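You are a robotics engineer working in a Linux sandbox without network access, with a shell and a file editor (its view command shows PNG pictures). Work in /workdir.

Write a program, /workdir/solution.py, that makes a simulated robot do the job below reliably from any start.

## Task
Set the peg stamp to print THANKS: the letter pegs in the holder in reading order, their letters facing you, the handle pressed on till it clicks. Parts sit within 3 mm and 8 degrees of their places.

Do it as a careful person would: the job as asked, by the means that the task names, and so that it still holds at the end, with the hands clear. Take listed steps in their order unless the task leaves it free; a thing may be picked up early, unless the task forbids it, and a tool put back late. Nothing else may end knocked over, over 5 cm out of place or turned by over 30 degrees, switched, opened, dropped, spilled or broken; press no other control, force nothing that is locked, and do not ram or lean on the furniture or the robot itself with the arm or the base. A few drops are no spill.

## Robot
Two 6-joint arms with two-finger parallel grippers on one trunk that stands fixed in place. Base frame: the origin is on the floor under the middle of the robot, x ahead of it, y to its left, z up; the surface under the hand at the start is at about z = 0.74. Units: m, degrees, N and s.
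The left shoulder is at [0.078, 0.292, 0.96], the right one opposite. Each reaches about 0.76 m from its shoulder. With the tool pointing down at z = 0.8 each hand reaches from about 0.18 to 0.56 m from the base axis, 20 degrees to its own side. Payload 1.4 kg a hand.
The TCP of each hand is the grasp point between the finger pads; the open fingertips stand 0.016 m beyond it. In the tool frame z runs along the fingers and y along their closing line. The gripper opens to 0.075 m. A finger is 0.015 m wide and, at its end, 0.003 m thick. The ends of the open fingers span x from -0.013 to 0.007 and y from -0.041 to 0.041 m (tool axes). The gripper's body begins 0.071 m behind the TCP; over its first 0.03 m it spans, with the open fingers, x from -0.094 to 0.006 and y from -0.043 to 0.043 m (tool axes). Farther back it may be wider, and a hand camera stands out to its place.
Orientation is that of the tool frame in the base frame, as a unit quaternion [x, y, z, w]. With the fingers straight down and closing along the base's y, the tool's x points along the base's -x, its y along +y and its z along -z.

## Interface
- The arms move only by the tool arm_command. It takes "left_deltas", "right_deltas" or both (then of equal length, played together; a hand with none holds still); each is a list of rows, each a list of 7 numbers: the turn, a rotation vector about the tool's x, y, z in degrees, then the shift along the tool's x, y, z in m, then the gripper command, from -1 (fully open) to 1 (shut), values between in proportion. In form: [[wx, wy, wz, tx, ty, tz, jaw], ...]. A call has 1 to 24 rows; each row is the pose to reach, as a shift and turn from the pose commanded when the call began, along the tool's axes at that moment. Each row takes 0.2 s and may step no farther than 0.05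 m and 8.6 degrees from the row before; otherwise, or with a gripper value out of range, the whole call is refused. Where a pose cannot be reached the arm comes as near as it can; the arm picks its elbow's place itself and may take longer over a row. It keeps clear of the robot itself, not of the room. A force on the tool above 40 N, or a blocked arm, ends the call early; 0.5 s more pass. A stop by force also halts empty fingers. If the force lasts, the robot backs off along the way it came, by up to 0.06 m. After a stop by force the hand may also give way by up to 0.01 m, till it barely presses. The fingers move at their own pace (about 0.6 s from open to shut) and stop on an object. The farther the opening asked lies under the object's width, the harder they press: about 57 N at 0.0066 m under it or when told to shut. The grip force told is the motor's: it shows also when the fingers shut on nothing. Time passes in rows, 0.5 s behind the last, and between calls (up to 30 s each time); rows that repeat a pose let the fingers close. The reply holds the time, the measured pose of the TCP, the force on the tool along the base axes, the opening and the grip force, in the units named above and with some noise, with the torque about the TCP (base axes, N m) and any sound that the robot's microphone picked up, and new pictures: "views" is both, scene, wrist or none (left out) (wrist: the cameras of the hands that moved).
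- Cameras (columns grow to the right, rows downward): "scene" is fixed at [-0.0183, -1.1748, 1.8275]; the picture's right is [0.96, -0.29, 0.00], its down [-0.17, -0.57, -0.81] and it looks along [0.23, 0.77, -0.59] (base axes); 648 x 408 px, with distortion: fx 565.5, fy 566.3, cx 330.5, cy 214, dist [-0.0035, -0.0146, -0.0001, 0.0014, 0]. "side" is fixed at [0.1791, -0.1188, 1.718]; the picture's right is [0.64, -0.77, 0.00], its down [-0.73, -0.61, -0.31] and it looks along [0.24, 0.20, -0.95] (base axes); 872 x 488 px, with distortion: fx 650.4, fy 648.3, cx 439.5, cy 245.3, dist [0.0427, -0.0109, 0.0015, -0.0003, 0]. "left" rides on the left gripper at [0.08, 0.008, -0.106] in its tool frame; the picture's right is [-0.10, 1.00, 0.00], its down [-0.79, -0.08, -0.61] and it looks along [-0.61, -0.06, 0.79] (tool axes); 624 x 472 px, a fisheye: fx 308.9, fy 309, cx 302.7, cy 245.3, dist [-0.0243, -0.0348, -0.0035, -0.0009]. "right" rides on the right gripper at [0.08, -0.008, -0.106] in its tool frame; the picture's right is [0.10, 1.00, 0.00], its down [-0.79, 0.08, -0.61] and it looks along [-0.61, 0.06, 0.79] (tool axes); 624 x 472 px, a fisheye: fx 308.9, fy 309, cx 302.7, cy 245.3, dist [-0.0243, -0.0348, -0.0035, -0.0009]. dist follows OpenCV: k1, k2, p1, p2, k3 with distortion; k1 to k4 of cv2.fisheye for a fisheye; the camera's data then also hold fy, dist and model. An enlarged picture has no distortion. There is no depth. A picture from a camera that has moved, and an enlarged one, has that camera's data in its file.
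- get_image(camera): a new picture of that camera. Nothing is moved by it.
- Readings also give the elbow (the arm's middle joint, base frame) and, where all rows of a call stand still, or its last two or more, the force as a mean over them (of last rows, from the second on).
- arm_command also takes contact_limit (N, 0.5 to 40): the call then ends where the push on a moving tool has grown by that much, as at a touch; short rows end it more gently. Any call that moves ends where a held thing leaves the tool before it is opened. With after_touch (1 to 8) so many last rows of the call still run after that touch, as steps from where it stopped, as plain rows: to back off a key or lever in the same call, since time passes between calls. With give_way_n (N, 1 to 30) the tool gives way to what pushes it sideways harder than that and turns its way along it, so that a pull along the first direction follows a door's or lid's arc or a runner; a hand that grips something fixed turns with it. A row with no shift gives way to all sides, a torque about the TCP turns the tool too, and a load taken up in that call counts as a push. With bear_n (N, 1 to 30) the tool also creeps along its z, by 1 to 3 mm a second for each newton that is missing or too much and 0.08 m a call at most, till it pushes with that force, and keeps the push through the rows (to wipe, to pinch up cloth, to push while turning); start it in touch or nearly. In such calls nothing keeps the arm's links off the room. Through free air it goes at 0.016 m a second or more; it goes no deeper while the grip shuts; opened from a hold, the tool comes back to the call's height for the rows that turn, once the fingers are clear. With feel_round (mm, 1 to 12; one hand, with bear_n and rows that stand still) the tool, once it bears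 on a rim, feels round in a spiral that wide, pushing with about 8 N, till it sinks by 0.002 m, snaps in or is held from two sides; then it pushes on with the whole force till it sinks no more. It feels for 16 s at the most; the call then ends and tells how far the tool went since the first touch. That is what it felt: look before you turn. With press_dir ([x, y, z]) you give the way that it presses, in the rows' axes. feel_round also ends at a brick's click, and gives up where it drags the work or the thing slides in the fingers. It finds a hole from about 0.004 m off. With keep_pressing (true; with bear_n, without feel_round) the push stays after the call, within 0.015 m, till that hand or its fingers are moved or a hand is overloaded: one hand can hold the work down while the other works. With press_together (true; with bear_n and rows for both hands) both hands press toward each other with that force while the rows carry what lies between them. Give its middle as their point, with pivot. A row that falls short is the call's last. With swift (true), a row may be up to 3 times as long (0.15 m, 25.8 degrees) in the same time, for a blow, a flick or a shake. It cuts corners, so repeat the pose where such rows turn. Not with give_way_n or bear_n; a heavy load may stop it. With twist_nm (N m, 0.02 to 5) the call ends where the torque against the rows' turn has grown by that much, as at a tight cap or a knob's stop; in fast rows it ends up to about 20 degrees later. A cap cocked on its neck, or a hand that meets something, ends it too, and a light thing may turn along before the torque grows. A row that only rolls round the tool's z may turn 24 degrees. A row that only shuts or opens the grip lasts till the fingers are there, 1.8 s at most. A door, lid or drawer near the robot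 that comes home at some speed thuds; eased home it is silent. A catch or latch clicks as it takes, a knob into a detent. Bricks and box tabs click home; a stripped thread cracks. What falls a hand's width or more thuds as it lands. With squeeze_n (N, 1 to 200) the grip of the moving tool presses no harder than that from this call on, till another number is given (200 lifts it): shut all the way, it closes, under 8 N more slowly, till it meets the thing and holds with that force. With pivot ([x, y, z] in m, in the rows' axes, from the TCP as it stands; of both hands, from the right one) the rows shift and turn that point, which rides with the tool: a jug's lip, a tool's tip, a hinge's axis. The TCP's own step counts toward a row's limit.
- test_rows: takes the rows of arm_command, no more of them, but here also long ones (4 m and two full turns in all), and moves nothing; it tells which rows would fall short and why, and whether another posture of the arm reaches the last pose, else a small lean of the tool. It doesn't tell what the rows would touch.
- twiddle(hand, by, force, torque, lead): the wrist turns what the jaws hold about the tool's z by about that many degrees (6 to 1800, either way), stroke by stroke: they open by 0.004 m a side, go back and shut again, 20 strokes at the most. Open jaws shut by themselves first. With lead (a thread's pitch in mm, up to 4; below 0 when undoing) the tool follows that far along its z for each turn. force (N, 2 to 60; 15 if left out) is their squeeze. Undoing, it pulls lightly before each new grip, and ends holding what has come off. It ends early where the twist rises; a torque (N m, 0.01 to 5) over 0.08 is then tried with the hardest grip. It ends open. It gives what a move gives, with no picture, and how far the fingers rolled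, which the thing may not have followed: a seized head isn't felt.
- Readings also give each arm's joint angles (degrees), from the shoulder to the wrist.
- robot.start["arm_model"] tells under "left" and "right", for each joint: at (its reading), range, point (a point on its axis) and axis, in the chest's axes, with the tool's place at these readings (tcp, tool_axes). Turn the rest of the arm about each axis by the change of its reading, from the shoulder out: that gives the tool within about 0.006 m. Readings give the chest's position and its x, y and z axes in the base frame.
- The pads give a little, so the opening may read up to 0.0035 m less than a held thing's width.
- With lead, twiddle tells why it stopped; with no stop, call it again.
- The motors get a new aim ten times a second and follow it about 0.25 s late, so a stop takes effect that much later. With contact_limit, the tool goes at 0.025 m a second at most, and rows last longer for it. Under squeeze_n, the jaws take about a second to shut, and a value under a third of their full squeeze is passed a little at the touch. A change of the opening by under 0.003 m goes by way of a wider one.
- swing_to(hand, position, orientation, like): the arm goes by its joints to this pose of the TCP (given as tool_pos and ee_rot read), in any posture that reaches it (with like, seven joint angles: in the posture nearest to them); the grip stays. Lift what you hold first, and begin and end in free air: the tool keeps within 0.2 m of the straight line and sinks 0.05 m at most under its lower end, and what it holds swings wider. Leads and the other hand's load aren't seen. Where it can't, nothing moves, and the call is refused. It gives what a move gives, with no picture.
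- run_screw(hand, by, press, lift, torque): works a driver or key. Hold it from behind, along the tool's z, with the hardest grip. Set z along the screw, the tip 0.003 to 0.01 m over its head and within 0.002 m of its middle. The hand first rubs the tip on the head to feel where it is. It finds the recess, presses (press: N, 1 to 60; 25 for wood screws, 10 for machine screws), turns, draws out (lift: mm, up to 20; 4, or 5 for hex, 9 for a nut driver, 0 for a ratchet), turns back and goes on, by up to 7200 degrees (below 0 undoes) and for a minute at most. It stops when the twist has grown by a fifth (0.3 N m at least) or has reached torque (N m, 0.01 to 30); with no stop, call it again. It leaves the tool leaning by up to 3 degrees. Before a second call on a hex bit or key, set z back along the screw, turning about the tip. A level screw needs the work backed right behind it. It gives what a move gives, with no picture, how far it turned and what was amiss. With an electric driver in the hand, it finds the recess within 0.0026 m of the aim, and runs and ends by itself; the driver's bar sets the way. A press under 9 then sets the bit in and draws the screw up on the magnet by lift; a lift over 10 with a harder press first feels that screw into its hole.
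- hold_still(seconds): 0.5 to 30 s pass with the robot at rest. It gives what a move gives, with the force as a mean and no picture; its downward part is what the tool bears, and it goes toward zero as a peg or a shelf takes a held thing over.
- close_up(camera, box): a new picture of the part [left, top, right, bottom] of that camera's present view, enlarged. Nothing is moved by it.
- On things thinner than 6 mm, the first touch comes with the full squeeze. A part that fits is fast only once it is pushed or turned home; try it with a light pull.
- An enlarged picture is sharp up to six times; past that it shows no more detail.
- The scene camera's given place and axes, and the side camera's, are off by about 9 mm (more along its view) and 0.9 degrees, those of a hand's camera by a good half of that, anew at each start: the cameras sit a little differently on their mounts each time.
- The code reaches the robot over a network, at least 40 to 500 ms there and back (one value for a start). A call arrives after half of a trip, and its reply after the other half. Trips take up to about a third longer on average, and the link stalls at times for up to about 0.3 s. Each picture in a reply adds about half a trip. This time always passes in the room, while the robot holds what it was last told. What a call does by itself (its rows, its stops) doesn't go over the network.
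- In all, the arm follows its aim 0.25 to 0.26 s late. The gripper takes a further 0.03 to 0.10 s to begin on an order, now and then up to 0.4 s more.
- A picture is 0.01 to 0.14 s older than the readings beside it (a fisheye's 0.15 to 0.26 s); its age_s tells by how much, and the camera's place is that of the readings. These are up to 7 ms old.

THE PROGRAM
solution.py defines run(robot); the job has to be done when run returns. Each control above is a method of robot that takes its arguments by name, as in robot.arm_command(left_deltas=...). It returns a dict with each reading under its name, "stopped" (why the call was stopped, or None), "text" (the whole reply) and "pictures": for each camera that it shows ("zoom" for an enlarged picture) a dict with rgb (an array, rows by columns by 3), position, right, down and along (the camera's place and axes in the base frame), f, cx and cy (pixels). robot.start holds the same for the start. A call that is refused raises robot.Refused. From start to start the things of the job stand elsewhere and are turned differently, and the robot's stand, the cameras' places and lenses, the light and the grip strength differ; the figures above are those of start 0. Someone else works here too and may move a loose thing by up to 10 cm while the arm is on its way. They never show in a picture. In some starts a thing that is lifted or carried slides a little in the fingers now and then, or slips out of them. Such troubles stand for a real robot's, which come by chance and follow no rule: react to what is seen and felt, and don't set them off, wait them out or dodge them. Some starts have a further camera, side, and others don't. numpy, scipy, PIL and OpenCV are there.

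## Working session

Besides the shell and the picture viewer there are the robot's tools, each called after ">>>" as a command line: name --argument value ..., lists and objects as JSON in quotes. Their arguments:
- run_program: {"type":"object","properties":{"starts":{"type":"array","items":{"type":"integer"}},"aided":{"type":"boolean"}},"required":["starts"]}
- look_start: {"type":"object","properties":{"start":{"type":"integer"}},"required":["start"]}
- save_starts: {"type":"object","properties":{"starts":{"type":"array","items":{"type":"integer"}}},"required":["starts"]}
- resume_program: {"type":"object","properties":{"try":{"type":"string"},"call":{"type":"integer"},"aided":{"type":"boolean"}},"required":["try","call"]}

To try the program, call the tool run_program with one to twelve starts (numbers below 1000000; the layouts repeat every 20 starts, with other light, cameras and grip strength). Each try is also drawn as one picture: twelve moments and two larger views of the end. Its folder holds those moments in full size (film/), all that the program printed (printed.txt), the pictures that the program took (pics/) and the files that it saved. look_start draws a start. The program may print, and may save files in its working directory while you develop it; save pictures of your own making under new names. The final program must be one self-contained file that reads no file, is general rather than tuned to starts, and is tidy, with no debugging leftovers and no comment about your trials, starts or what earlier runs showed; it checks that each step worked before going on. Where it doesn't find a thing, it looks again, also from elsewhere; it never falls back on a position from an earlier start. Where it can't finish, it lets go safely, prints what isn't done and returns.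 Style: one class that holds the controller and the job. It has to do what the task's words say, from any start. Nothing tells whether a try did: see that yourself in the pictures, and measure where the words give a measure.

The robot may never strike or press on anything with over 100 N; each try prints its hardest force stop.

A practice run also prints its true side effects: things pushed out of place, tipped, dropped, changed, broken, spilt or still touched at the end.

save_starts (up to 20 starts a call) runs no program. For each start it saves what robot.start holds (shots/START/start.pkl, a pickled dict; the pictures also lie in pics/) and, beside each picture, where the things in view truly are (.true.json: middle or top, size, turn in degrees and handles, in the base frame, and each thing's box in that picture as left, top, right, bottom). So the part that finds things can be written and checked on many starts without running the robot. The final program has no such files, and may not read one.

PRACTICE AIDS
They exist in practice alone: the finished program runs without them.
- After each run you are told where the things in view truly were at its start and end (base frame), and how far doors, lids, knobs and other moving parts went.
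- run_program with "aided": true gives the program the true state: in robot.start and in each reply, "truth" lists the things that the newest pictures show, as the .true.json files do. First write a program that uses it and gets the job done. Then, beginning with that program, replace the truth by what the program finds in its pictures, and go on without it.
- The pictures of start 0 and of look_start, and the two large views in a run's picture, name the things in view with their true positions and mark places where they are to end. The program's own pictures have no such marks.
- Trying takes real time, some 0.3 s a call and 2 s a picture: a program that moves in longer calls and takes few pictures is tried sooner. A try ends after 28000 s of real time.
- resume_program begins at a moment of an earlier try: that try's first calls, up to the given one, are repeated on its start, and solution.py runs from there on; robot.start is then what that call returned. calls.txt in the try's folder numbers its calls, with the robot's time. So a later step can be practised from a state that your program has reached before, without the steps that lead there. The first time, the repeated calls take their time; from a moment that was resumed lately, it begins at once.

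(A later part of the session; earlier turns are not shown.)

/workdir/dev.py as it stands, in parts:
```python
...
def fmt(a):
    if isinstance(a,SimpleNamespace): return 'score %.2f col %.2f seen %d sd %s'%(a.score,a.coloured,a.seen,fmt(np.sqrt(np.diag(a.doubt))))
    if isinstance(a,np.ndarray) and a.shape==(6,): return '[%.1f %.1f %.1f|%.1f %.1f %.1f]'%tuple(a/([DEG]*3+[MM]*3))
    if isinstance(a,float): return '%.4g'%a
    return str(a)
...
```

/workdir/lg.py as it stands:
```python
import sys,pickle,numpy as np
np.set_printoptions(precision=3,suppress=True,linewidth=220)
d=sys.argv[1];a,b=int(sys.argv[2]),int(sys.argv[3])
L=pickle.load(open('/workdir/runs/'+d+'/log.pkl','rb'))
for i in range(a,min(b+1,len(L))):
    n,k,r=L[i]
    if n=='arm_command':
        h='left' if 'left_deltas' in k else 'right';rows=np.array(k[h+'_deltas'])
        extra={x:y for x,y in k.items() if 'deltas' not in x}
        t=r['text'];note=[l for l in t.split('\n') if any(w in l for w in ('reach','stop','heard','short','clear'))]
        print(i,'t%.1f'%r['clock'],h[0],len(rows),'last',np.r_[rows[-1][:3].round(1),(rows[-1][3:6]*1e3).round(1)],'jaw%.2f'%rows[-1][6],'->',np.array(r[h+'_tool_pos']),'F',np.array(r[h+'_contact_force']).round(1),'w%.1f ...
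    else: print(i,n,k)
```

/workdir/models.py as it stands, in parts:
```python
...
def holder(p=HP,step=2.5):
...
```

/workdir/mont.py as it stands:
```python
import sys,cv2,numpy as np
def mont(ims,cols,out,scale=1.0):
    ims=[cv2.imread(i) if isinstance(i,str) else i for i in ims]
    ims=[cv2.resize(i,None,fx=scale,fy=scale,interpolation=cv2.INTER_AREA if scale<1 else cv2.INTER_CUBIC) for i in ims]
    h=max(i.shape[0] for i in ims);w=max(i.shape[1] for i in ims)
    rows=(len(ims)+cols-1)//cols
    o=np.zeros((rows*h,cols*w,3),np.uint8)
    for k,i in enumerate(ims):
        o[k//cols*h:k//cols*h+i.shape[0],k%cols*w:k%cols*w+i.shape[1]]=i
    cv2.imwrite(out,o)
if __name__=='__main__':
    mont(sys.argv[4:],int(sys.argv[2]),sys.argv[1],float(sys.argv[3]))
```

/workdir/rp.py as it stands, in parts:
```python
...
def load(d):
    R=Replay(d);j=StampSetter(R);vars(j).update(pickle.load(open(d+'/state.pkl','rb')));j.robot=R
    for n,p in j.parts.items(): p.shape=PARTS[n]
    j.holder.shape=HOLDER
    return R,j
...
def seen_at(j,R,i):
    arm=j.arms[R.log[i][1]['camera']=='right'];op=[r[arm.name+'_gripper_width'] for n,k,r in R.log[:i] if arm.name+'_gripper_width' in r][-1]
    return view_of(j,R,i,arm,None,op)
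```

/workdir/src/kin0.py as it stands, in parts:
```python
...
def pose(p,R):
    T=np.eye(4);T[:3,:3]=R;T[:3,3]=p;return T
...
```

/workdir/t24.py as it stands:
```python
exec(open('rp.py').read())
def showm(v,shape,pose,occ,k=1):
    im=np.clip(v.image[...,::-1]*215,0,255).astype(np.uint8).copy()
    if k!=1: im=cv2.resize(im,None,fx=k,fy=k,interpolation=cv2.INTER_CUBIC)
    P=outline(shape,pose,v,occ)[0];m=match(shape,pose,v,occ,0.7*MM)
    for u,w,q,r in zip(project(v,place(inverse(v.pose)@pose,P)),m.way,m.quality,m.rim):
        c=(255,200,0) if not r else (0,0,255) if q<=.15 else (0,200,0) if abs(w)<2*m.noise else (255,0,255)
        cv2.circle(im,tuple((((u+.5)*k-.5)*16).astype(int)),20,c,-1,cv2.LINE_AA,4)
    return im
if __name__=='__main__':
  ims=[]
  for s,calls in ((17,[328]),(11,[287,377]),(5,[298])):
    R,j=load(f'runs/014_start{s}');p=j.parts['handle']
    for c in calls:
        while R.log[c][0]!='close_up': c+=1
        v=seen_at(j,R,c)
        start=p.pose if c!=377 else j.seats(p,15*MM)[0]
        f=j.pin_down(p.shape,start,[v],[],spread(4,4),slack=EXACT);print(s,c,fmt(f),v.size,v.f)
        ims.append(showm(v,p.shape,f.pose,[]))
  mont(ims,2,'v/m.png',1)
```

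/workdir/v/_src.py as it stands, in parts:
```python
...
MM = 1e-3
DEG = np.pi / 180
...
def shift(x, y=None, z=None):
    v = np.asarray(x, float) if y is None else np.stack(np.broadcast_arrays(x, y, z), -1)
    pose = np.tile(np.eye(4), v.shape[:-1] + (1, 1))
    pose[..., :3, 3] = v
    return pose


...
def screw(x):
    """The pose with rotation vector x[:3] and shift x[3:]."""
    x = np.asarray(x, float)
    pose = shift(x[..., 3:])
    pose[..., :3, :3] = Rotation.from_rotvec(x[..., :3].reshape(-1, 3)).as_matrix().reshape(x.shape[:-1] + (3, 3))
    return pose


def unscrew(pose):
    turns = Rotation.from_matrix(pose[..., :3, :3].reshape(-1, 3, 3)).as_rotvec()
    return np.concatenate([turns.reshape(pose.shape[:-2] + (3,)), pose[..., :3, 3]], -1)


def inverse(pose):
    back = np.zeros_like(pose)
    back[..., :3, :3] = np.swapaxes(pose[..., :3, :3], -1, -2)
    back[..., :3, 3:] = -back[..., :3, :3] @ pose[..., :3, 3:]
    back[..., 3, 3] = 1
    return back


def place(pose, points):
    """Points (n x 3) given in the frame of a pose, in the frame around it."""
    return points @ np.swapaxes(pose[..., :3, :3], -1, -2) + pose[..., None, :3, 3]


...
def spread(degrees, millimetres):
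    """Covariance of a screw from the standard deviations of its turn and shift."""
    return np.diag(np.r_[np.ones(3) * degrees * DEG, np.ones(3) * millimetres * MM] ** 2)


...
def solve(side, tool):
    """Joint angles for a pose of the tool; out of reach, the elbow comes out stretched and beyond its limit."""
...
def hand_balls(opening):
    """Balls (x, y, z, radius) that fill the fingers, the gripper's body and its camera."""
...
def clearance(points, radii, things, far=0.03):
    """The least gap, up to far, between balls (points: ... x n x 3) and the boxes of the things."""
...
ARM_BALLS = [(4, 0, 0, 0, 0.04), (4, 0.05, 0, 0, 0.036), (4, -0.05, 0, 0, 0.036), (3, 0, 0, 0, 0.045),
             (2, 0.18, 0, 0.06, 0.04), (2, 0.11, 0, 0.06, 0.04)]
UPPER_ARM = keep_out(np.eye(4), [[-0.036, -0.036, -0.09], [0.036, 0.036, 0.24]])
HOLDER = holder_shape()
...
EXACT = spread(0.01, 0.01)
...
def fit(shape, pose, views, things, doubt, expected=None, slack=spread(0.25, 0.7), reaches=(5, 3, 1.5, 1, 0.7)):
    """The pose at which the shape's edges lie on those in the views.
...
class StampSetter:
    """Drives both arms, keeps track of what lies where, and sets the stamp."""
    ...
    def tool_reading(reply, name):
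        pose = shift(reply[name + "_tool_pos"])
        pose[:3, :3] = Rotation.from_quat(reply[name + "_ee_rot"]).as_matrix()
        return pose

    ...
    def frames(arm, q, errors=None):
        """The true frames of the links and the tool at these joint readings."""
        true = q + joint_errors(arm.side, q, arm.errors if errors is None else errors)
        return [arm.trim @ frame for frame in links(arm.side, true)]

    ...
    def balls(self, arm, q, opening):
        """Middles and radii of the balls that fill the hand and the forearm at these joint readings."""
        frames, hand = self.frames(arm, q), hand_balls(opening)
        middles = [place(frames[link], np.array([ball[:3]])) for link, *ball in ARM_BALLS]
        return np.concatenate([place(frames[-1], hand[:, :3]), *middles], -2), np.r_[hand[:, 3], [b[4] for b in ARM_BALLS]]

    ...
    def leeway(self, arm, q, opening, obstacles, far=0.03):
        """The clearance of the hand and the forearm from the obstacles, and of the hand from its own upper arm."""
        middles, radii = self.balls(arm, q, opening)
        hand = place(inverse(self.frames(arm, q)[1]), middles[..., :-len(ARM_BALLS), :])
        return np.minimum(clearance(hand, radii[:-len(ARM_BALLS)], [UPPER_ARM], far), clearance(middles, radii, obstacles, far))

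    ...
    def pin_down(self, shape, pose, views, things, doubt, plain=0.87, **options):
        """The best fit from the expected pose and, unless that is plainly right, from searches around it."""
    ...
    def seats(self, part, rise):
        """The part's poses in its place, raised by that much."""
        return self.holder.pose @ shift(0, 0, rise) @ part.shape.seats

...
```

View /workdir/v/m.png

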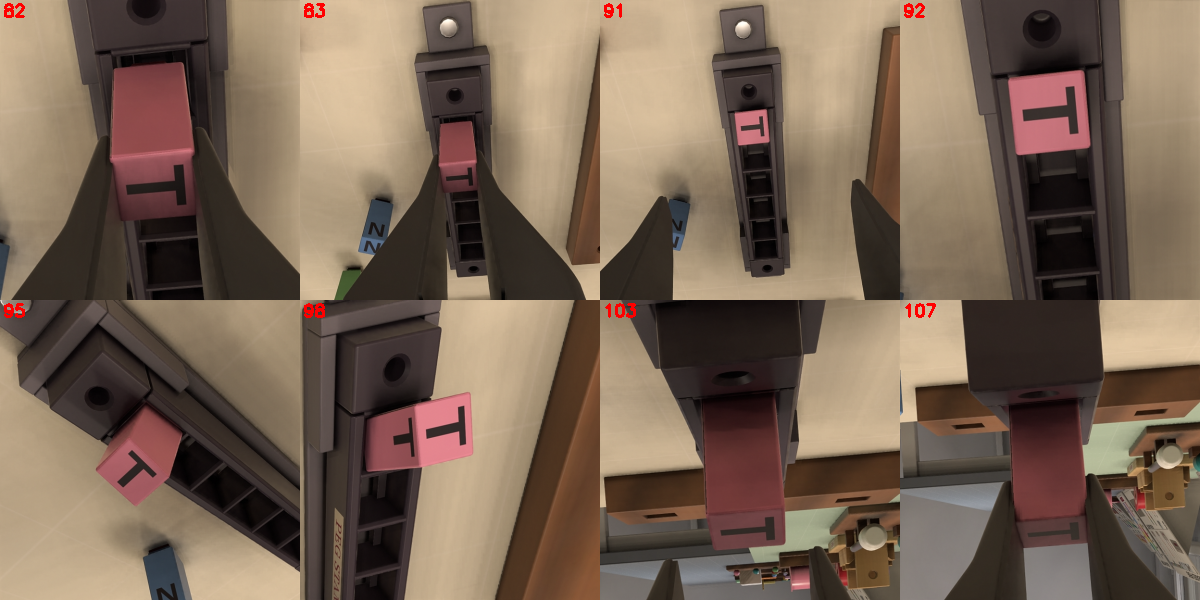

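```bash
cd /workdir && cat > t37.py <<'EOF'
exec(open('t24.py').read().split("if __name__")[0])
R,j=load('runs/019_start37');p=j.parts['T'];ims=[]
for c in (92,95,98,101,103):
    while R.log[c][0]!='close_up': c+=1
    v=seen_at(j,R,c)
    h=j.pin_down(HOLDER,j.holder.pose,[v],[],spread(1,2),0.8,slack=EXACT);print(c,'holder',fmt(h),fmt(unscrew(inverse(j.holder.pose)@h.pose)))
    seat=j.seats(p,0)[0];best=None
    for rise in (0,4,8,13):
        f=fit(p.shape,shift(0,0,rise*MM)@seat,[v],[j.holder],spread(2,[2,2,8]),slack=EXACT,reaches=(3,2,1.5,1,.7));print('   ',rise,fmt(f),fmt(unscrew(inverse(seat)@f.pose)))
        if best is None or f.score>best.score: best=f
    ims.append(showm(v,p.shape,best.pose,[j.holder]))
mont(ims,3,'v/m.png',.7)
EOF
python t37.py
```

```text
92 holder score 0.92 col 0.86 seen 75 sd [0.5 0.2 0.1|0.0 0.9 0.4] [-0.2 0.5 -0.1|-0.0 -0.3 -0.7]
    0 score 0.36 col 0.26 seen 56 sd [1.6 1.7 1.2|0.5 1.4 2.6] [-0.2 0.4 -0.2|0.0 0.5 -0.7]
    4 score 0.49 col 0.44 seen 68 sd [1.9 0.5 1.3|0.2 1.0 1.9] [-0.2 -0.9 -0.4|1.1 0.9 8.4]
    8 score 0.49 col 0.44 seen 68 sd [1.9 0.5 1.3|0.2 1.0 1.9] [-0.2 -0.8 -0.3|1.1 1.0 8.7]
    13 score 0.59 col 0.37 seen 72 sd [1.3 0.5 1.0|0.2 1.1 1.7] [0.6 -0.7 0.4|1.1 -0.8 11.8]
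95 holder score 0.83 col 0.61 seen 140 sd [0.2 0.3 0.1|0.1 0.1 0.3] [-0.2 0.5 -0.2|0.2 -0.7 -1.5]
    0 score 0.02 col 0.07 seen 45 sd [1.7 1.6 1.7|1.1 1.5 2.3] [-0.1 -0.1 0.1|0.0 0.1 -1.0]
    4 score 0.10 col 0.16 seen 55 sd [1.6 1.3 1.6|1.0 1.4 1.8] [-0.3 -0.7 -0.2|-0.6 0.1 7.2]
    8 score 0.10 col 0.15 seen 57 sd [1.6 1.2 1.5|0.9 1.2 1.6] [-0.5 -0.5 -0.1|-0.2 0.3 8.2]
    13 score 0.03 col 0.08 seen 63 sd [1.6 1.5 1.4|1.1 1.5 2.2] [-0.1 -0.0 -0.2|-0.2 0.1 12.9]
98 holder score 0.74 col 0.55 seen 108 sd [0.2 0.3 0.1|0.2 0.2 0.3] [0.1 0.5 -0.1|0.1 0.3 -1.6]
    0 score 0.06 col 0.02 seen 45 sd [1.7 1.6 1.1|1.3 1.3 2.7] [0.0 -0.3 -0.3|-0.1 -0.1 -0.9]
    4 score 0.09 col 0.05 seen 53 sd [1.6 1.7 1.5|1.2 1.1 2.0] [0.1 -0.1 0.0|0.3 0.2 4.8]
    8 score 0.08 col 0.05 seen 56 sd [1.4 1.4 1.1|1.1 1.0 2.2] [0.4 -0.3 0.0|0.0 0.3 8.0]
    13 score 0.09 col 0.05 seen 65 sd [1.3 1.3 1.0|1.2 1.2 2.2] [0.4 -0.5 0.0|0.1 0.1 14.4]
101 holder score 0.83 col 0.73 seen 164 sd [0.1 0.1 0.0|0.0 0.3 0.1] [-0.3 0.6 -0.3|-0.2 0.1 -1.5]
    0 score 0.60 col 0.62 seen 58 sd [0.8 0.6 0.9|0.2 1.5 0.5] [0.9 1.3 0.5|1.0 0.2 0.7]
    4 score 0.63 col 0.79 seen 66 sd [0.7 0.5 0.9|0.1 1.5 0.4] [-0.1 0.7 -0.1|1.0 0.4 7.2]
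    8 score 0.63 col 0.79 seen 66 sd [0.7 0.5 0.9|0.1 1.5 0.4] [-0.1 0.7 -0.1|1.0 0.5 7.2]
    13 score 0.49 col 0.41 seen 76 sd [1.6 0.5 1.9|0.2 1.3 0.4] [-0.1 0.6 -0.2|1.1 0.8 14.3]
103 holder score 0.68 col 0.67 seen 206 sd [0.1 0.1 0.0|0.0 0.5 0.1] [-0.2 0.6 -0.4|-0.4 -0.5 -1.8]
    0 score 0.50 col 0.54 seen 59 sd [1.9 0.7 1.1|0.2 1.4 0.4] [-0.2 1.4 0.5|0.8 1.0 2.7]
    4 score 0.58 col 0.65 seen 63 sd [1.9 0.6 1.0|0.2 1.5 0.3] [-0.1 1.2 0.8|0.9 0.9 4.8]
    8 score 0.70 col 0.87 seen 70 sd [1.7 0.4 0.9|0.1 1.3 0.2] [-0.1 0.6 0.2|0.9 1.1 9.5]
    13 score 0.58 col 0.43 seen 73 sd [1.8 0.5 1.8|0.2 1.3 0.3] [0.0 0.7 -0.1|0.9 1.2 13.3]
```

View /workdir/v/m.png

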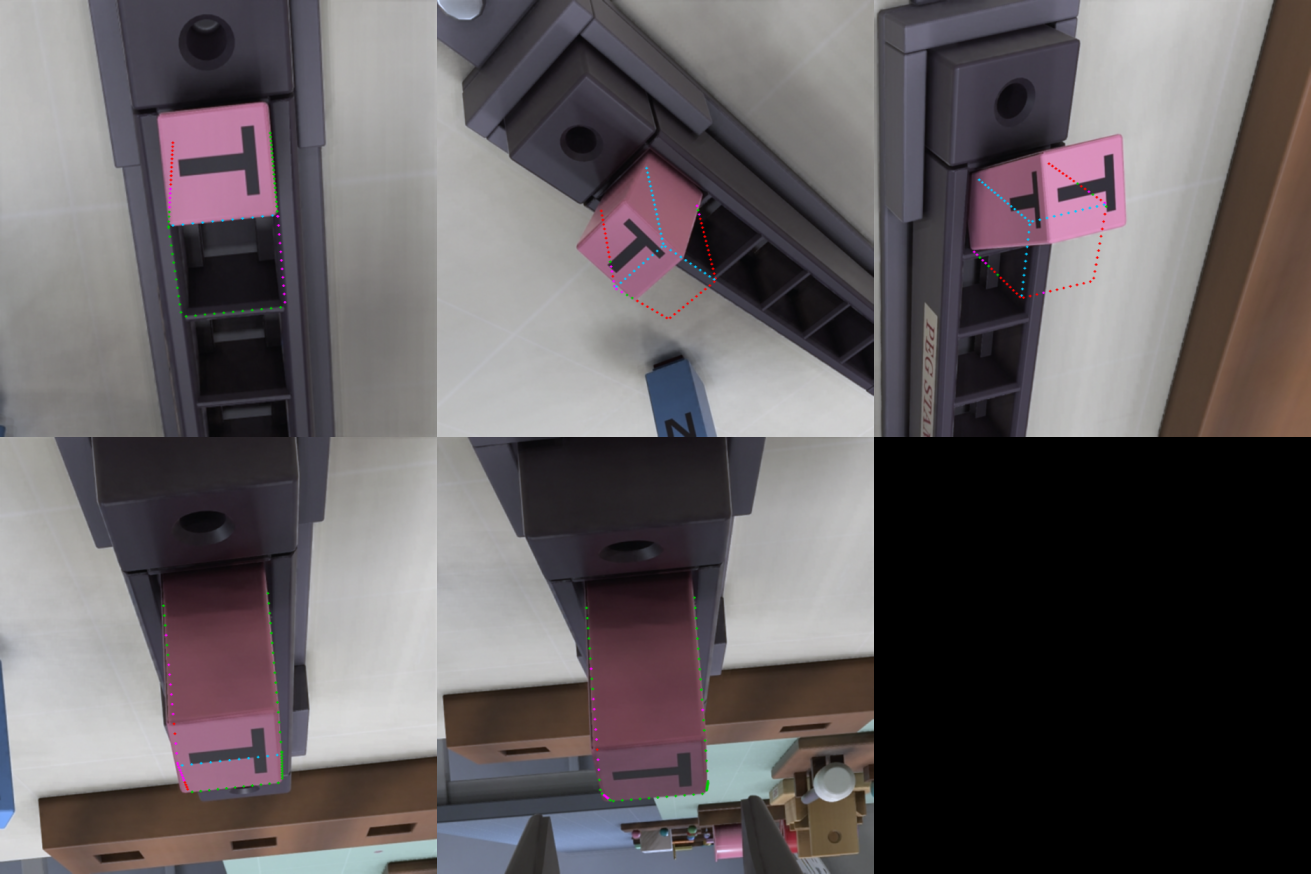

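```bash
cd /workdir && grep -v settle runs/019_start29/debug.txt | awk '$1>270 || $1=="STOP"' | head -60; python lg.py 019_start29 284 292; python lg.py 019_start29 333 340;python lg.py 019_start29 354 358
```

```text
271    read [0.98 0.23 0.9  0.23 0.   0.   0.   0.  ]
271 seat S True score 0.92 col 0.86 seen 36 sd [1.1 1.4 0.7|0.4 0.6 0.9] [-0.3 -0.3 -0.0|-0.4 0.1 -1.6]
273 holder score 0.94 col 0.81 seen 203 sd [0.1 0.2 0.1|0.1 0.1 0.1] [0.0 -0.1 0.0|-0.0 -0.4 -1.0]
274    read [ 2.3  -0.51  0.46 -0.51  0.    0.    0.    0.  ]
274 seat T True score 0.63 col 0.88 seen 34 sd [0.5 0.6 0.7|0.6 0.4 0.4] [0.2 -0.0 0.0|0.5 -0.8 -0.0]
274    read [2.32 0.31 1.11 0.27 0.   0.   0.   0.  ]
274 seat H True score 0.90 col 0.82 seen 35 sd [0.5 0.6 0.7|0.6 0.3 0.4] [-0.2 0.1 -0.5|0.2 -0.3 -0.1]
274    read [2.01 0.61 0.17 0.48 0.   0.   0.   0.  ]
274 seat A True score 0.83 col 0.88 seen 37 sd [0.6 0.6 0.8|0.7 0.3 0.5] [-0.6 0.0 -1.1|0.4 -0.5 -0.1]
274    read [2.17 0.47 1.07 0.46 0.   0.   0.   0.  ]
274 seat N True score 0.84 col 0.80 seen 45 sd [0.6 0.7 0.7|0.8 0.2 0.5] [-0.4 0.2 0.1|0.1 -0.1 0.0]
274    read [2.28 0.52 0.45 0.51 0.   0.   0.   0.  ]
274 seat K True score 0.80 col 0.77 seen 57 sd [0.6 0.7 0.9|0.7 0.2 0.4] [-0.7 0.2 -0.1|-0.1 0.3 0.3]
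274    read [2.06 0.36 0.83 0.35 0.   0.   0.   0.  ]
274 seat S True score 0.92 col 0.84 seen 45 sd [0.7 0.7 0.7|0.8 0.2 0.5] [-0.3 0.3 -0.1|0.2 0.6 -0.3]
278 plan handle right [0.0 75.0 0.0|-6.5 0.0 63.7]
282 pregrasp score 0.69 col 0.68 seen 230 sd [0.2 0.3 0.4|0.2 0.3 0.1] [0.2 0.1 -0.0|2.6 -1.4 -0.2]
284 pregrasp score 0.72 col 0.59 seen 226 sd [0.2 0.4 0.3|0.2 0.3 0.1] [-0.2 0.1 0.2|0.2 -0.0 0.3]
286 grip 0.0283
288 load score 0.95 col 0.83 seen 205 sd [0.2 0.3 0.3|0.2 0.3 0.1] [0.3 0.0 -0.3|0.3 0.2 -0.3]
288 deliver handle 41 8.686 [0.24 0.06 0.75]
STOP 290 stopped in row 2 (right hand): the held thing left the tool; the commanded pose is now the measured one
290 TROUBLE handle has left the fingers
302 found handle [ 0.56 -0.2   0.75] 0.05989
306 plan handle right [127.3 -0.0 127.3|-7.0 0.0 67.5]
309 pregrasp score 0.80 col 0.63 seen 151 sd [0.2 0.7 0.3|0.4 0.1 0.2] [-0.2 -0.0 0.2|3.7 0.1 0.2]
311 pregrasp score 0.78 col 0.56 seen 127 sd [0.2 0.7 0.3|0.4 0.1 0.2] [0.0 -0.2 -0.0|0.3 0.0 -0.4]
313 grip 0.0283
315 load score 0.94 col 0.72 seen 99 sd [0.2 0.5 0.2|0.3 0.1 0.2] [0.2 -0.7 -0.2|-0.8 -0.0 -0.0]
315 deliver handle 147 9.569 [ 0.23 -0.04  0.75]
318 load score 0.95 col 0.62 seen 98 sd [0.2 0.4 0.2|0.2 0.1 0.2] [-0.1 -0.5 -0.0|0.2 0.1 0.0]
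320 put down [-0.2 0.2 -0.1|0.3 -0.2 -0.3] [0.2 0.6 1.6]
328 plan handle right [0.0 105.0 0.0|-7.0 0.0 67.3]
332 pregrasp score 0.73 col 0.79 seen 230 sd [0.1 0.5 0.4|0.3 0.2 0.1] [-0.0 1.1 -0.2|-0.2 -0.8 0.0]
334 pregrasp score 0.78 col 0.73 seen 230 sd [0.1 0.4 0.4|0.2 0.2 0.1] [-0.1 -2.2 0.4|0.8 -0.2 0.4]
336 grip 0.028
338 load score 0.97 col 0.84 seen 213 sd [0.1 0.4 0.3|0.2 0.2 0.1] [0.4 2.9 -0.5|-1.2 0.4 -1.2]
338 deliver handle 0 4.226 [0.38 0.01 0.77]
STOP 339 stopped in row 13 (right hand): the held thing left the tool; the commanded pose is now the measured one
339 TROUBLE handle has left the fingers
351 found handle [ 0.36 -0.03  0.75] 0.05989
354 plan handle left [83.3 -144.3 11.0|0.4 0.7 73.5]
STOP 357 stopped in row 18 (left hand): the force on the tool passed its limit at 40 N (the readings are from after the
357 TROUBLE the arm was stopped on its way
364 plan handle left [148.4 85.7 -19.5|1.4 2.4 73.0]
366 TROUBLE the arm was stopped on its way
368 TROUBLE the arm was stopped on its way
376 plan handle left [148.4 85.7 -19.5|1.4 2.4 73.0]
379 TROUBLE the arm was stopped on its way
382 TROUBLE the arm was stopped on its way
384 TROUBLE the arm was stopped on its way
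385 TROUBLE the arm was stopped on its way
386 TROUBLE the arm was stopped on its way
386 TROUBLE handle could not be measured
395 found handle [ 0.33 -0.06  0.75] 0.05989
398 plan handle left [-83.3 144.3 11.0|-1.4 -2.4 73.0]
400 TROUBLE the arm was stopped on its way
405 plan handle left [-139.3 -80.4 -37.3|-1.3 -2.3 73.1]
407 TROUBLE the arm was stopped on its way
412 plan handle right [-110.4 110.4 29.6|-0.0 -4.4 72.1]
284 close_up {'camera': 'right', 'box': [69, 60, 550, 285]}
285 t566.6 r 6 last [-0.9  0.1 -0.6  4.9  1.9 17.6] jaw-0.21 -> [ 0.529 -0.195  0.759] F [-0.7 -0.8  0.5] w45.1    
286 t568.0 r 2 last [0. 0. 0. 0. 0. 0.] jaw1.00 -> [ 0.528 -0.194  0.759] F [-2.4 -0.5  1.2] w28.3    
287 t569.7 r 5 last [ -0.2  -0.7  -0.1 -13.6   2.7 -35.4] jaw1.00 -> [ 0.527 -0.193  0.788] F [-0.4  0.9 -0.8] w28.3    
288 close_up {'camera': 'right', 'box': [31, 71, 578, 321]}
289 t571.8 r 3 last [  0.    0.1  -0.  -17.3   0.1 -57. ] jaw1.00 -> [ 0.525 -0.193  0.847] F [-1.5 -0.2 -3.5] w30.2    
290 t573.0 r 16 last [-16.3   0.3 -49.3 255.3 277.8 -78.2] jaw1.00 -> [ 0.522 -0.181  0.848] F [-1.3 -0.4  0.4] w0.0  stopped in row 2 (right hand): the held thing left the tool; the commanded pose is now the measured one  stopped in row 2 (right hand): the held thing left the tool; the commanded pose is now the measured one
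291 t575.1 r 7 last [ -0.3  -0.3   0.1 -15.6  -1.3 -46.2] jaw1.00 -> [ 0.523 -0.183  0.892] F [ 0.   0.7 -1.1] w0.0    
292 t577.0 r 2 last [0. 0. 0. 0. 0. 0.] jaw-1.00 -> [ 0.523 -0.184  0.894] F [ 3.1  0.3 -0.3] w75.2    
333 t662.1 r 8 last [ 0.1  1.7 -0.5 -3.6 -1.3 29. ] jaw-0.21 -> [ 0.285 -0.067  0.779] F [0.2 0.1 0.5] w44.8    
334 close_up {'camera': 'right', 'box': [119, 77, 503, 291]}
335 t665.2 r 6 last [-0.2 -2.7 -0.  -3.4  0.8 16.2] jaw-0.21 -> [ 0.284 -0.067  0.763] F [0.7 0.2 1.9] w44.8    
336 t666.5 r 2 last [0. 0. 0. 0. 0. 0.] jaw1.00 -> [ 0.284 -0.066  0.762] F [1.9 0.4 0.8] w28.0    
337 t668.5 r 6 last [ -0.8  -0.2   0.2   2.7   2.3 -35.6] jaw1.00 -> [ 0.287 -0.066  0.793] F [ 0.7  0.5 -1.3] w28.0    
338 close_up {'camera': 'right', 'box': [91, 72, 530, 314]}
339 t672.5 r 15 last [ -20.4  -85.8  -25.4   64.9   74.7 -221.4] jaw1.00 -> [0.332 0.004 0.928] F [-0.4 -2.1 -0.1] w0.2  stopped in row 13 (right hand): the held thing left the tool; the commanded pose is now the measured one  stopped in row 13 (right hand): the held thing left the tool; the commanded pose is now the measured one
340 t674.5 r 2 last [0. 0. 0. 0. 0. 0.] jaw-1.00 -> [0.332 0.005 0.927] F [-0.2 -1.7  0. ] w74.5    
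354 close_up {'camera': 'right', 'box': [134, 59, 451, 249]}
355 t707.1 l 2 last [ 0.  0.  0. -0.  0.  0.] jaw-0.21 -> [0.249 0.441 0.99 ] F [0.9 1.1 1. ] w45.8    
356 t710.5 r 13 last [  29.8    4.9   35.8   98.7 -235.2 -315.4] jaw-1.00 -> [ 0.25  -0.44   0.992] F [-4.9  3.1 -4. ] w74.5    
357 t714.7 l 20 last [  49.9  -61.2  -27.1  141.5 -422.   213.5] jaw-0.21 -> [0.406 0.079 0.784] F [ 0.2  0.6 -0.6] w45.8  stopped in row 18 (left hand): the force on the tool passed its limit at 40 N (the readings are from after the stop); the commanded pose is now the measured one  left hand out of reach, approached as far as the arm can: row 18 (row 18: the arm would meet the robot's body; short by 0.007 m and 2.0 degrees) | stops so far:
358 t716.9 l 7 last [ -0.2   0.2   0.2 -42.3   1.5 -18.3] jaw-0.21 -> [0.396 0.096 0.823] F [ 0.1 -1.1 -1.4] w45.8    stops so far: 1, the hardest at 40 N
```

View /workdir/runs/019_start29/film.png

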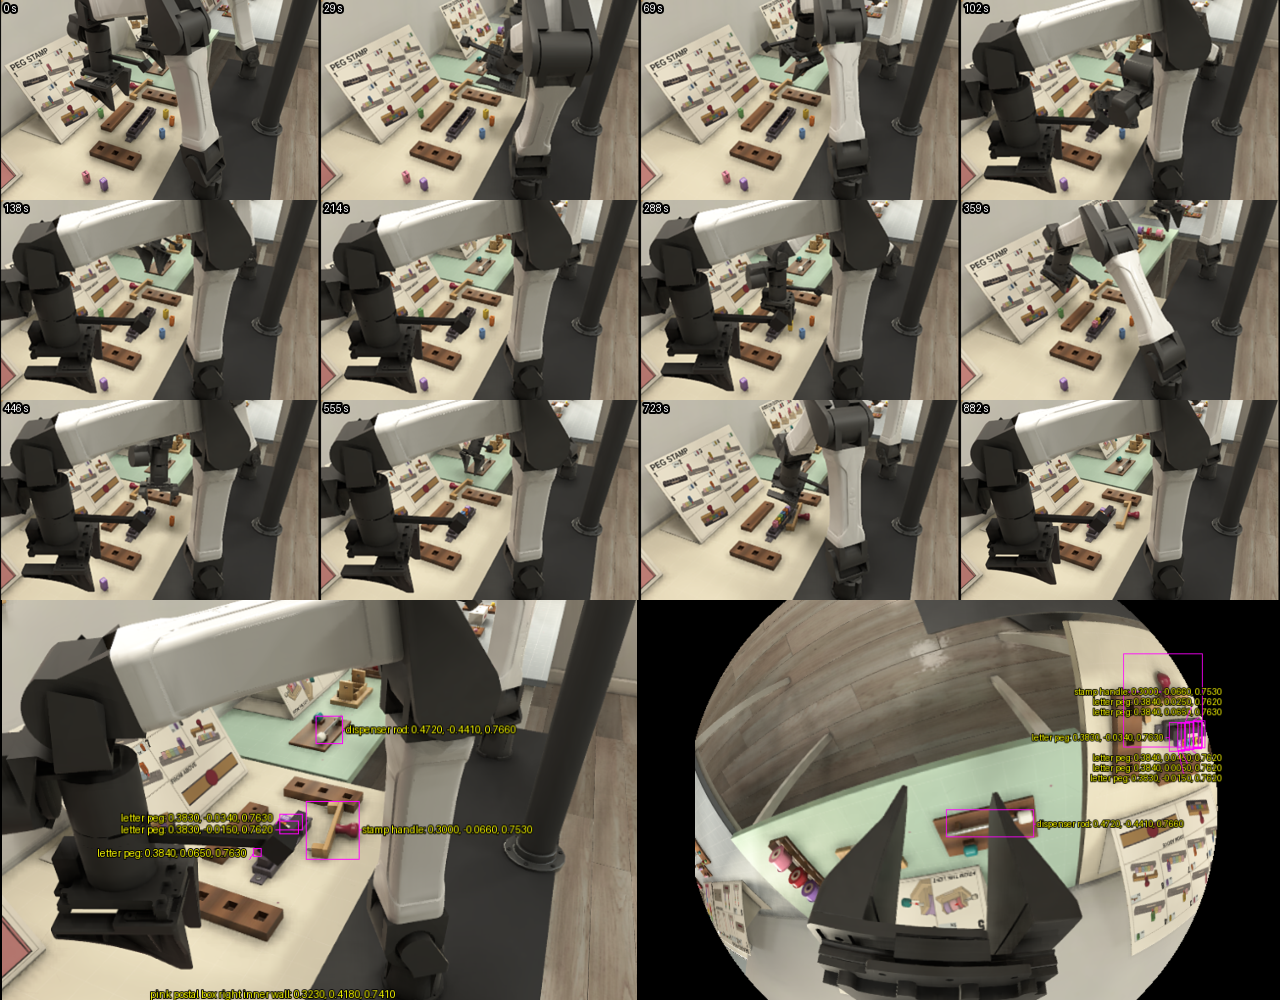

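```bash
cd /workdir && cat > t38.py <<'EOF'
exec(open('rp.py').read())
R,j=load('runs/019_start29');L=R.log
print(L[357][2]['text'][:1500])
arm=j.arms[0];T=StampSetter.tool_reading(L[355][2],'left')
for k,x in enumerate(np.array(L[357][1]['left_deltas'])):
    P=T@screw(np.r_[x[:3]*DEG,x[3:6]]);q=solve(1,P)
    print(k+1,P[:3,3].round(3),q/DEG,'holder %.0f'%(j.leeway(arm,q,.045,[j.holder],.1)/MM),'room %.0f'%(j.leeway(arm,q,.045,j.room,.1)/MM))
print(solve(1,StampSetter.tool_reading(L[357][2],'left'))/DEG,L[357][2]['left_joint angles'],L[355][2]['left_joint angles'])
print(j.holder.pose[:3,3])
EOF
python t38.py; grep load runs/019_start29/debug.txt | awk '{print $1,$4,$(NF-4),$(NF-3),$(NF-2),$(NF-1),$NF}' | tr '\n' ';'
```

```text
clock: 714.7
left_tool_pos: [0.4061, 0.0792, 0.7844]
left_ee_rot: [-0.331, 0.759, -0.045, 0.559]
left_contact_force: [0.2, 0.6, -0.6]
left_torque: [-0.01, 0.07, 0.08]
left_gripper_width: 0.0458
left_grip_force: 0.1
left_joint angles: [50.0, 36.9, 0.0, 135.1, -34.1, 150.0, 72.0]
left_elbow: [0.1726, 0.1629, 1.1695]
left hand out of reach, approached as far as the arm can: row 18 (row 18: the arm would meet the robot's body; short by 0.007 m and 2.0 degrees)
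right_tool_pos: [0.2504, -0.4403, 0.9914]
right_ee_rot: [0.217, 0.976, -0.002, 0.002]
right_contact_force: [0.8, 1.0, 0.5]
right_torque: [0.0, -0.02, 0.01]
right_gripper_width: 0.0745
right_grip_force: 0.0
right_joint angles: [-34.5, 1.3, 0.0, 100.6, 77.7, 90.1, -9.4]
right_elbow: [0.0856, -0.3196, 1.2252]
left joints allow a turn about the tool's z of: [200.0, -40.0]
chest position: [-0.0001, -0.0, 0.96]
chest axes: [[1.0, 0.0, 0.0], [0.0, 1.0, 0.0], [0.0, 0.0, 1.0]]
stops so far: 1, the hardest at 40 N
stopped in row 18 (left hand): the force on the tool passed its limit at 40 N (the readings are from after the stop); the commanded pose is now the measured one
1 [0.28 0.44 0.96] [-29.2    4.03 103.55  69.94  93.96  -4.53] holder 81 room 81
2 [0.3  0.43 0.94] [-23.78   6.36 105.64  63.03  97.52   0.7 ] holder 93 room 93
3 [0.33 0.42 0.92] [-18.42   8.65 107.72  56.2  101.05   5.86] holder 100 room 100
4 [0.35 0.4  0.91] [-13.1   10.93 109.78  49.42 104.55  10.98] holder 100 room 100
5 [0.38 0.38 0.89] [ -7.81  13.2  111.84  42.66 108.03  16.07] holder 100 room 100
6 [0.4  0.36 0.87] [ -2.53  15.47 113.9   35.9  111.5   21.16] holder 100 room 100
7 [0.41 0.34 0.85] [  2.76  17.75 115.97  29.12 114.99  26.25] holder 100 room 87
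8 [0.43 0.31 0.83] [  8.09  20.05 118.05  22.3  118.49  31.37] holder 100 room 72
9 [0.44 0.28 0.82] [ 13.46  22.38 120.15  15.39 122.03  36.53] holder 100 room 58
10 [0.44 0.25 0.81] [ 18.9   24.74 122.28   8.4  125.6   41.75] holder 79 room 46
11 [0.44 0.21 0.8 ] [ 24.43  27.15 124.45   1.28 129.23  47.05] holder 45 room 36
12 [0.44 0.18 0.79] [ 30.05  29.61 126.64  -5.98 132.93  52.43] holder 25 room 26
13 [0.43 0.15 0.78] [ 35.79  32.13 128.88 -13.39 136.69  57.93] holder 25 room 13
14 [0.42 0.12 0.77] [ 41.6   34.69 131.15 -20.91 140.5   63.47] holder 22 room -3
15 [0.41 0.09 0.77] [ 47.25  37.2  133.34 -28.23 144.21  68.86] holder 2 room -15
16 [0.39 0.06 0.77] [ 52.73  39.65 135.46 -35.35 147.8   74.08] holder -11 room -23
17 [0.37 0.04 0.77] [ 58.07  42.05 137.51 -42.3  151.29  79.14] holder -6 room -27
18 [0.35 0.02 0.77] [ 63.28  44.4  139.51 -49.1  154.7   84.07] holder -1 room -28
19 [0.32 0.01 0.77] [ 68.38  46.72 141.45 -55.77 158.04  88.88] holder 19 room -47
20 [ 0.3  -0.    0.78] [ 73.38  49.01 143.35 -62.36 161.31  93.56] holder 45 room -71
[ 50.01  36.87 134.99 -33.78 150.08  72.14] [50.0, 36.9, 0.0, 135.1, -34.1, 150.0, 72.0] [-34.9, 1.2, 0.0, 101.1, 77.5, 90.1, -9.7]
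[0.38 0.01 0.74]
87 0.94 [0.4 1.7 -0.4|0.4 -0.4 -0.9];89 0.94 [-0.1 -0.1 0.1|0.1 -0.1 -0.2];92 0.94 [0.1 -0.1 -0.2|-0.0 -0.0 -0.2];116 0.94 [0.5 1.4 -0.0|0.0 -0.0 -0.4];118 0.93 [0.1 0.0 0.2|0.1 -0.3 -0.4];137 0.94 [0.4 -1.2 -0.2|1.2 -0.5 0.1];140 0.94 [-0.3 0.1 -0.3|-0.0 0.3 0.6];143 0.88 [0.0 0.2 0.5|0.0 0.1 -0.1];167 0.93 [0.5 -1.0 -0.0|-0.4 -0.1 0.9];170 0.92 [-0.1 -0.1 1.3|0.3 -0.7 -0.5];174 0.87 [-0.2 -0.1 -0.2|-0.0 -0.3 -0.1];195 0.94 [-0.2 -0.3 -0.3|-0.2 -0.4 0.0];198 0.94 [-1.0 0.2 0.0|0.1 0.8 -1.0];202 0.94 [-0.1 -0.0 -0.1|0.0 0.3 -0.5];225 0.95 [-0.6 -0.4 -0.1|0.4 0.0 -0.4];228 0.96 [0.6 0.2 0.3|-0.0 -0.7 1.1];231 0.96 [-0.1 0.0 -0.2|0.0 0.3 -0.4];256 0.94 [1.0 1.2 -0.1|0.3 -1.0 -1.7];259 0.94 [-0.8 -1.0 -0.1|0.2 1.0 1.6];263 0.91 [-0.1 -0.0 0.2|0.0 0.2 0.2];288 0.95 [0.3 0.0 -0.3|0.3 0.2 -0.3];315 0.94 [0.2 -0.7 -0.2|-0.8 -0.0 -0.0];318 0.95 [-0.1 -0.5 -0.0|0.2 0.1 0.0];338 0.97 [0.4 2.9 -0.5|-1.2 0.4 -1.2];
```

```bash
cd /workdir && cat > t39.py <<'EOF'
exec(open('rp.py').read())
R,j=load('runs/019_start29');L=R.log
arm=j.arms[0];p=j.parts['handle']
x=np.array(L[357][1]['left_deltas']);T=StampSetter.tool_reading(L[355][2],'left')
P=T@screw(np.r_[x[-1,:3]*DEG,x[-1,3:6]]);q=solve(1,P)
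m,r=j.balls(arm,q,.045)
for k,o in enumerate(j.room):
    g=np.array([clearance(m[i:i+1],r[i:i+1],[o],.1) for i in range(len(r))]);print(k,g.min(),g.argmin(),m[g.argmin()],hand_balls(.045)[min(g.argmin(),len(hand_balls(.045))-1)])
hand=place(inverse(j.frames(arm,q)[1]),m[:-len(ARM_BALLS)]);print(clearance(hand,r[:-len(ARM_BALLS)],[UPPER_ARM],.1))
EOF
python t39.py; grep -n "^35[0-7]" runs/019_start29/debug.txt
```

```text
0 -0.020120462060032356 109 [ 0.18 -0.07  0.74] [ 0.09  0.01 -0.12  0.02]
1 -0.07066331959709654 112 [0.13 0.06 0.79] [ 0.09  0.01 -0.12  0.02]
0.1
182:351 found handle [ 0.36 -0.03  0.75] 0.05989
183:354 plan handle left [83.3 -144.3 11.0|0.4 0.7 73.5]
185:357 TROUBLE the arm was stopped on its way
```

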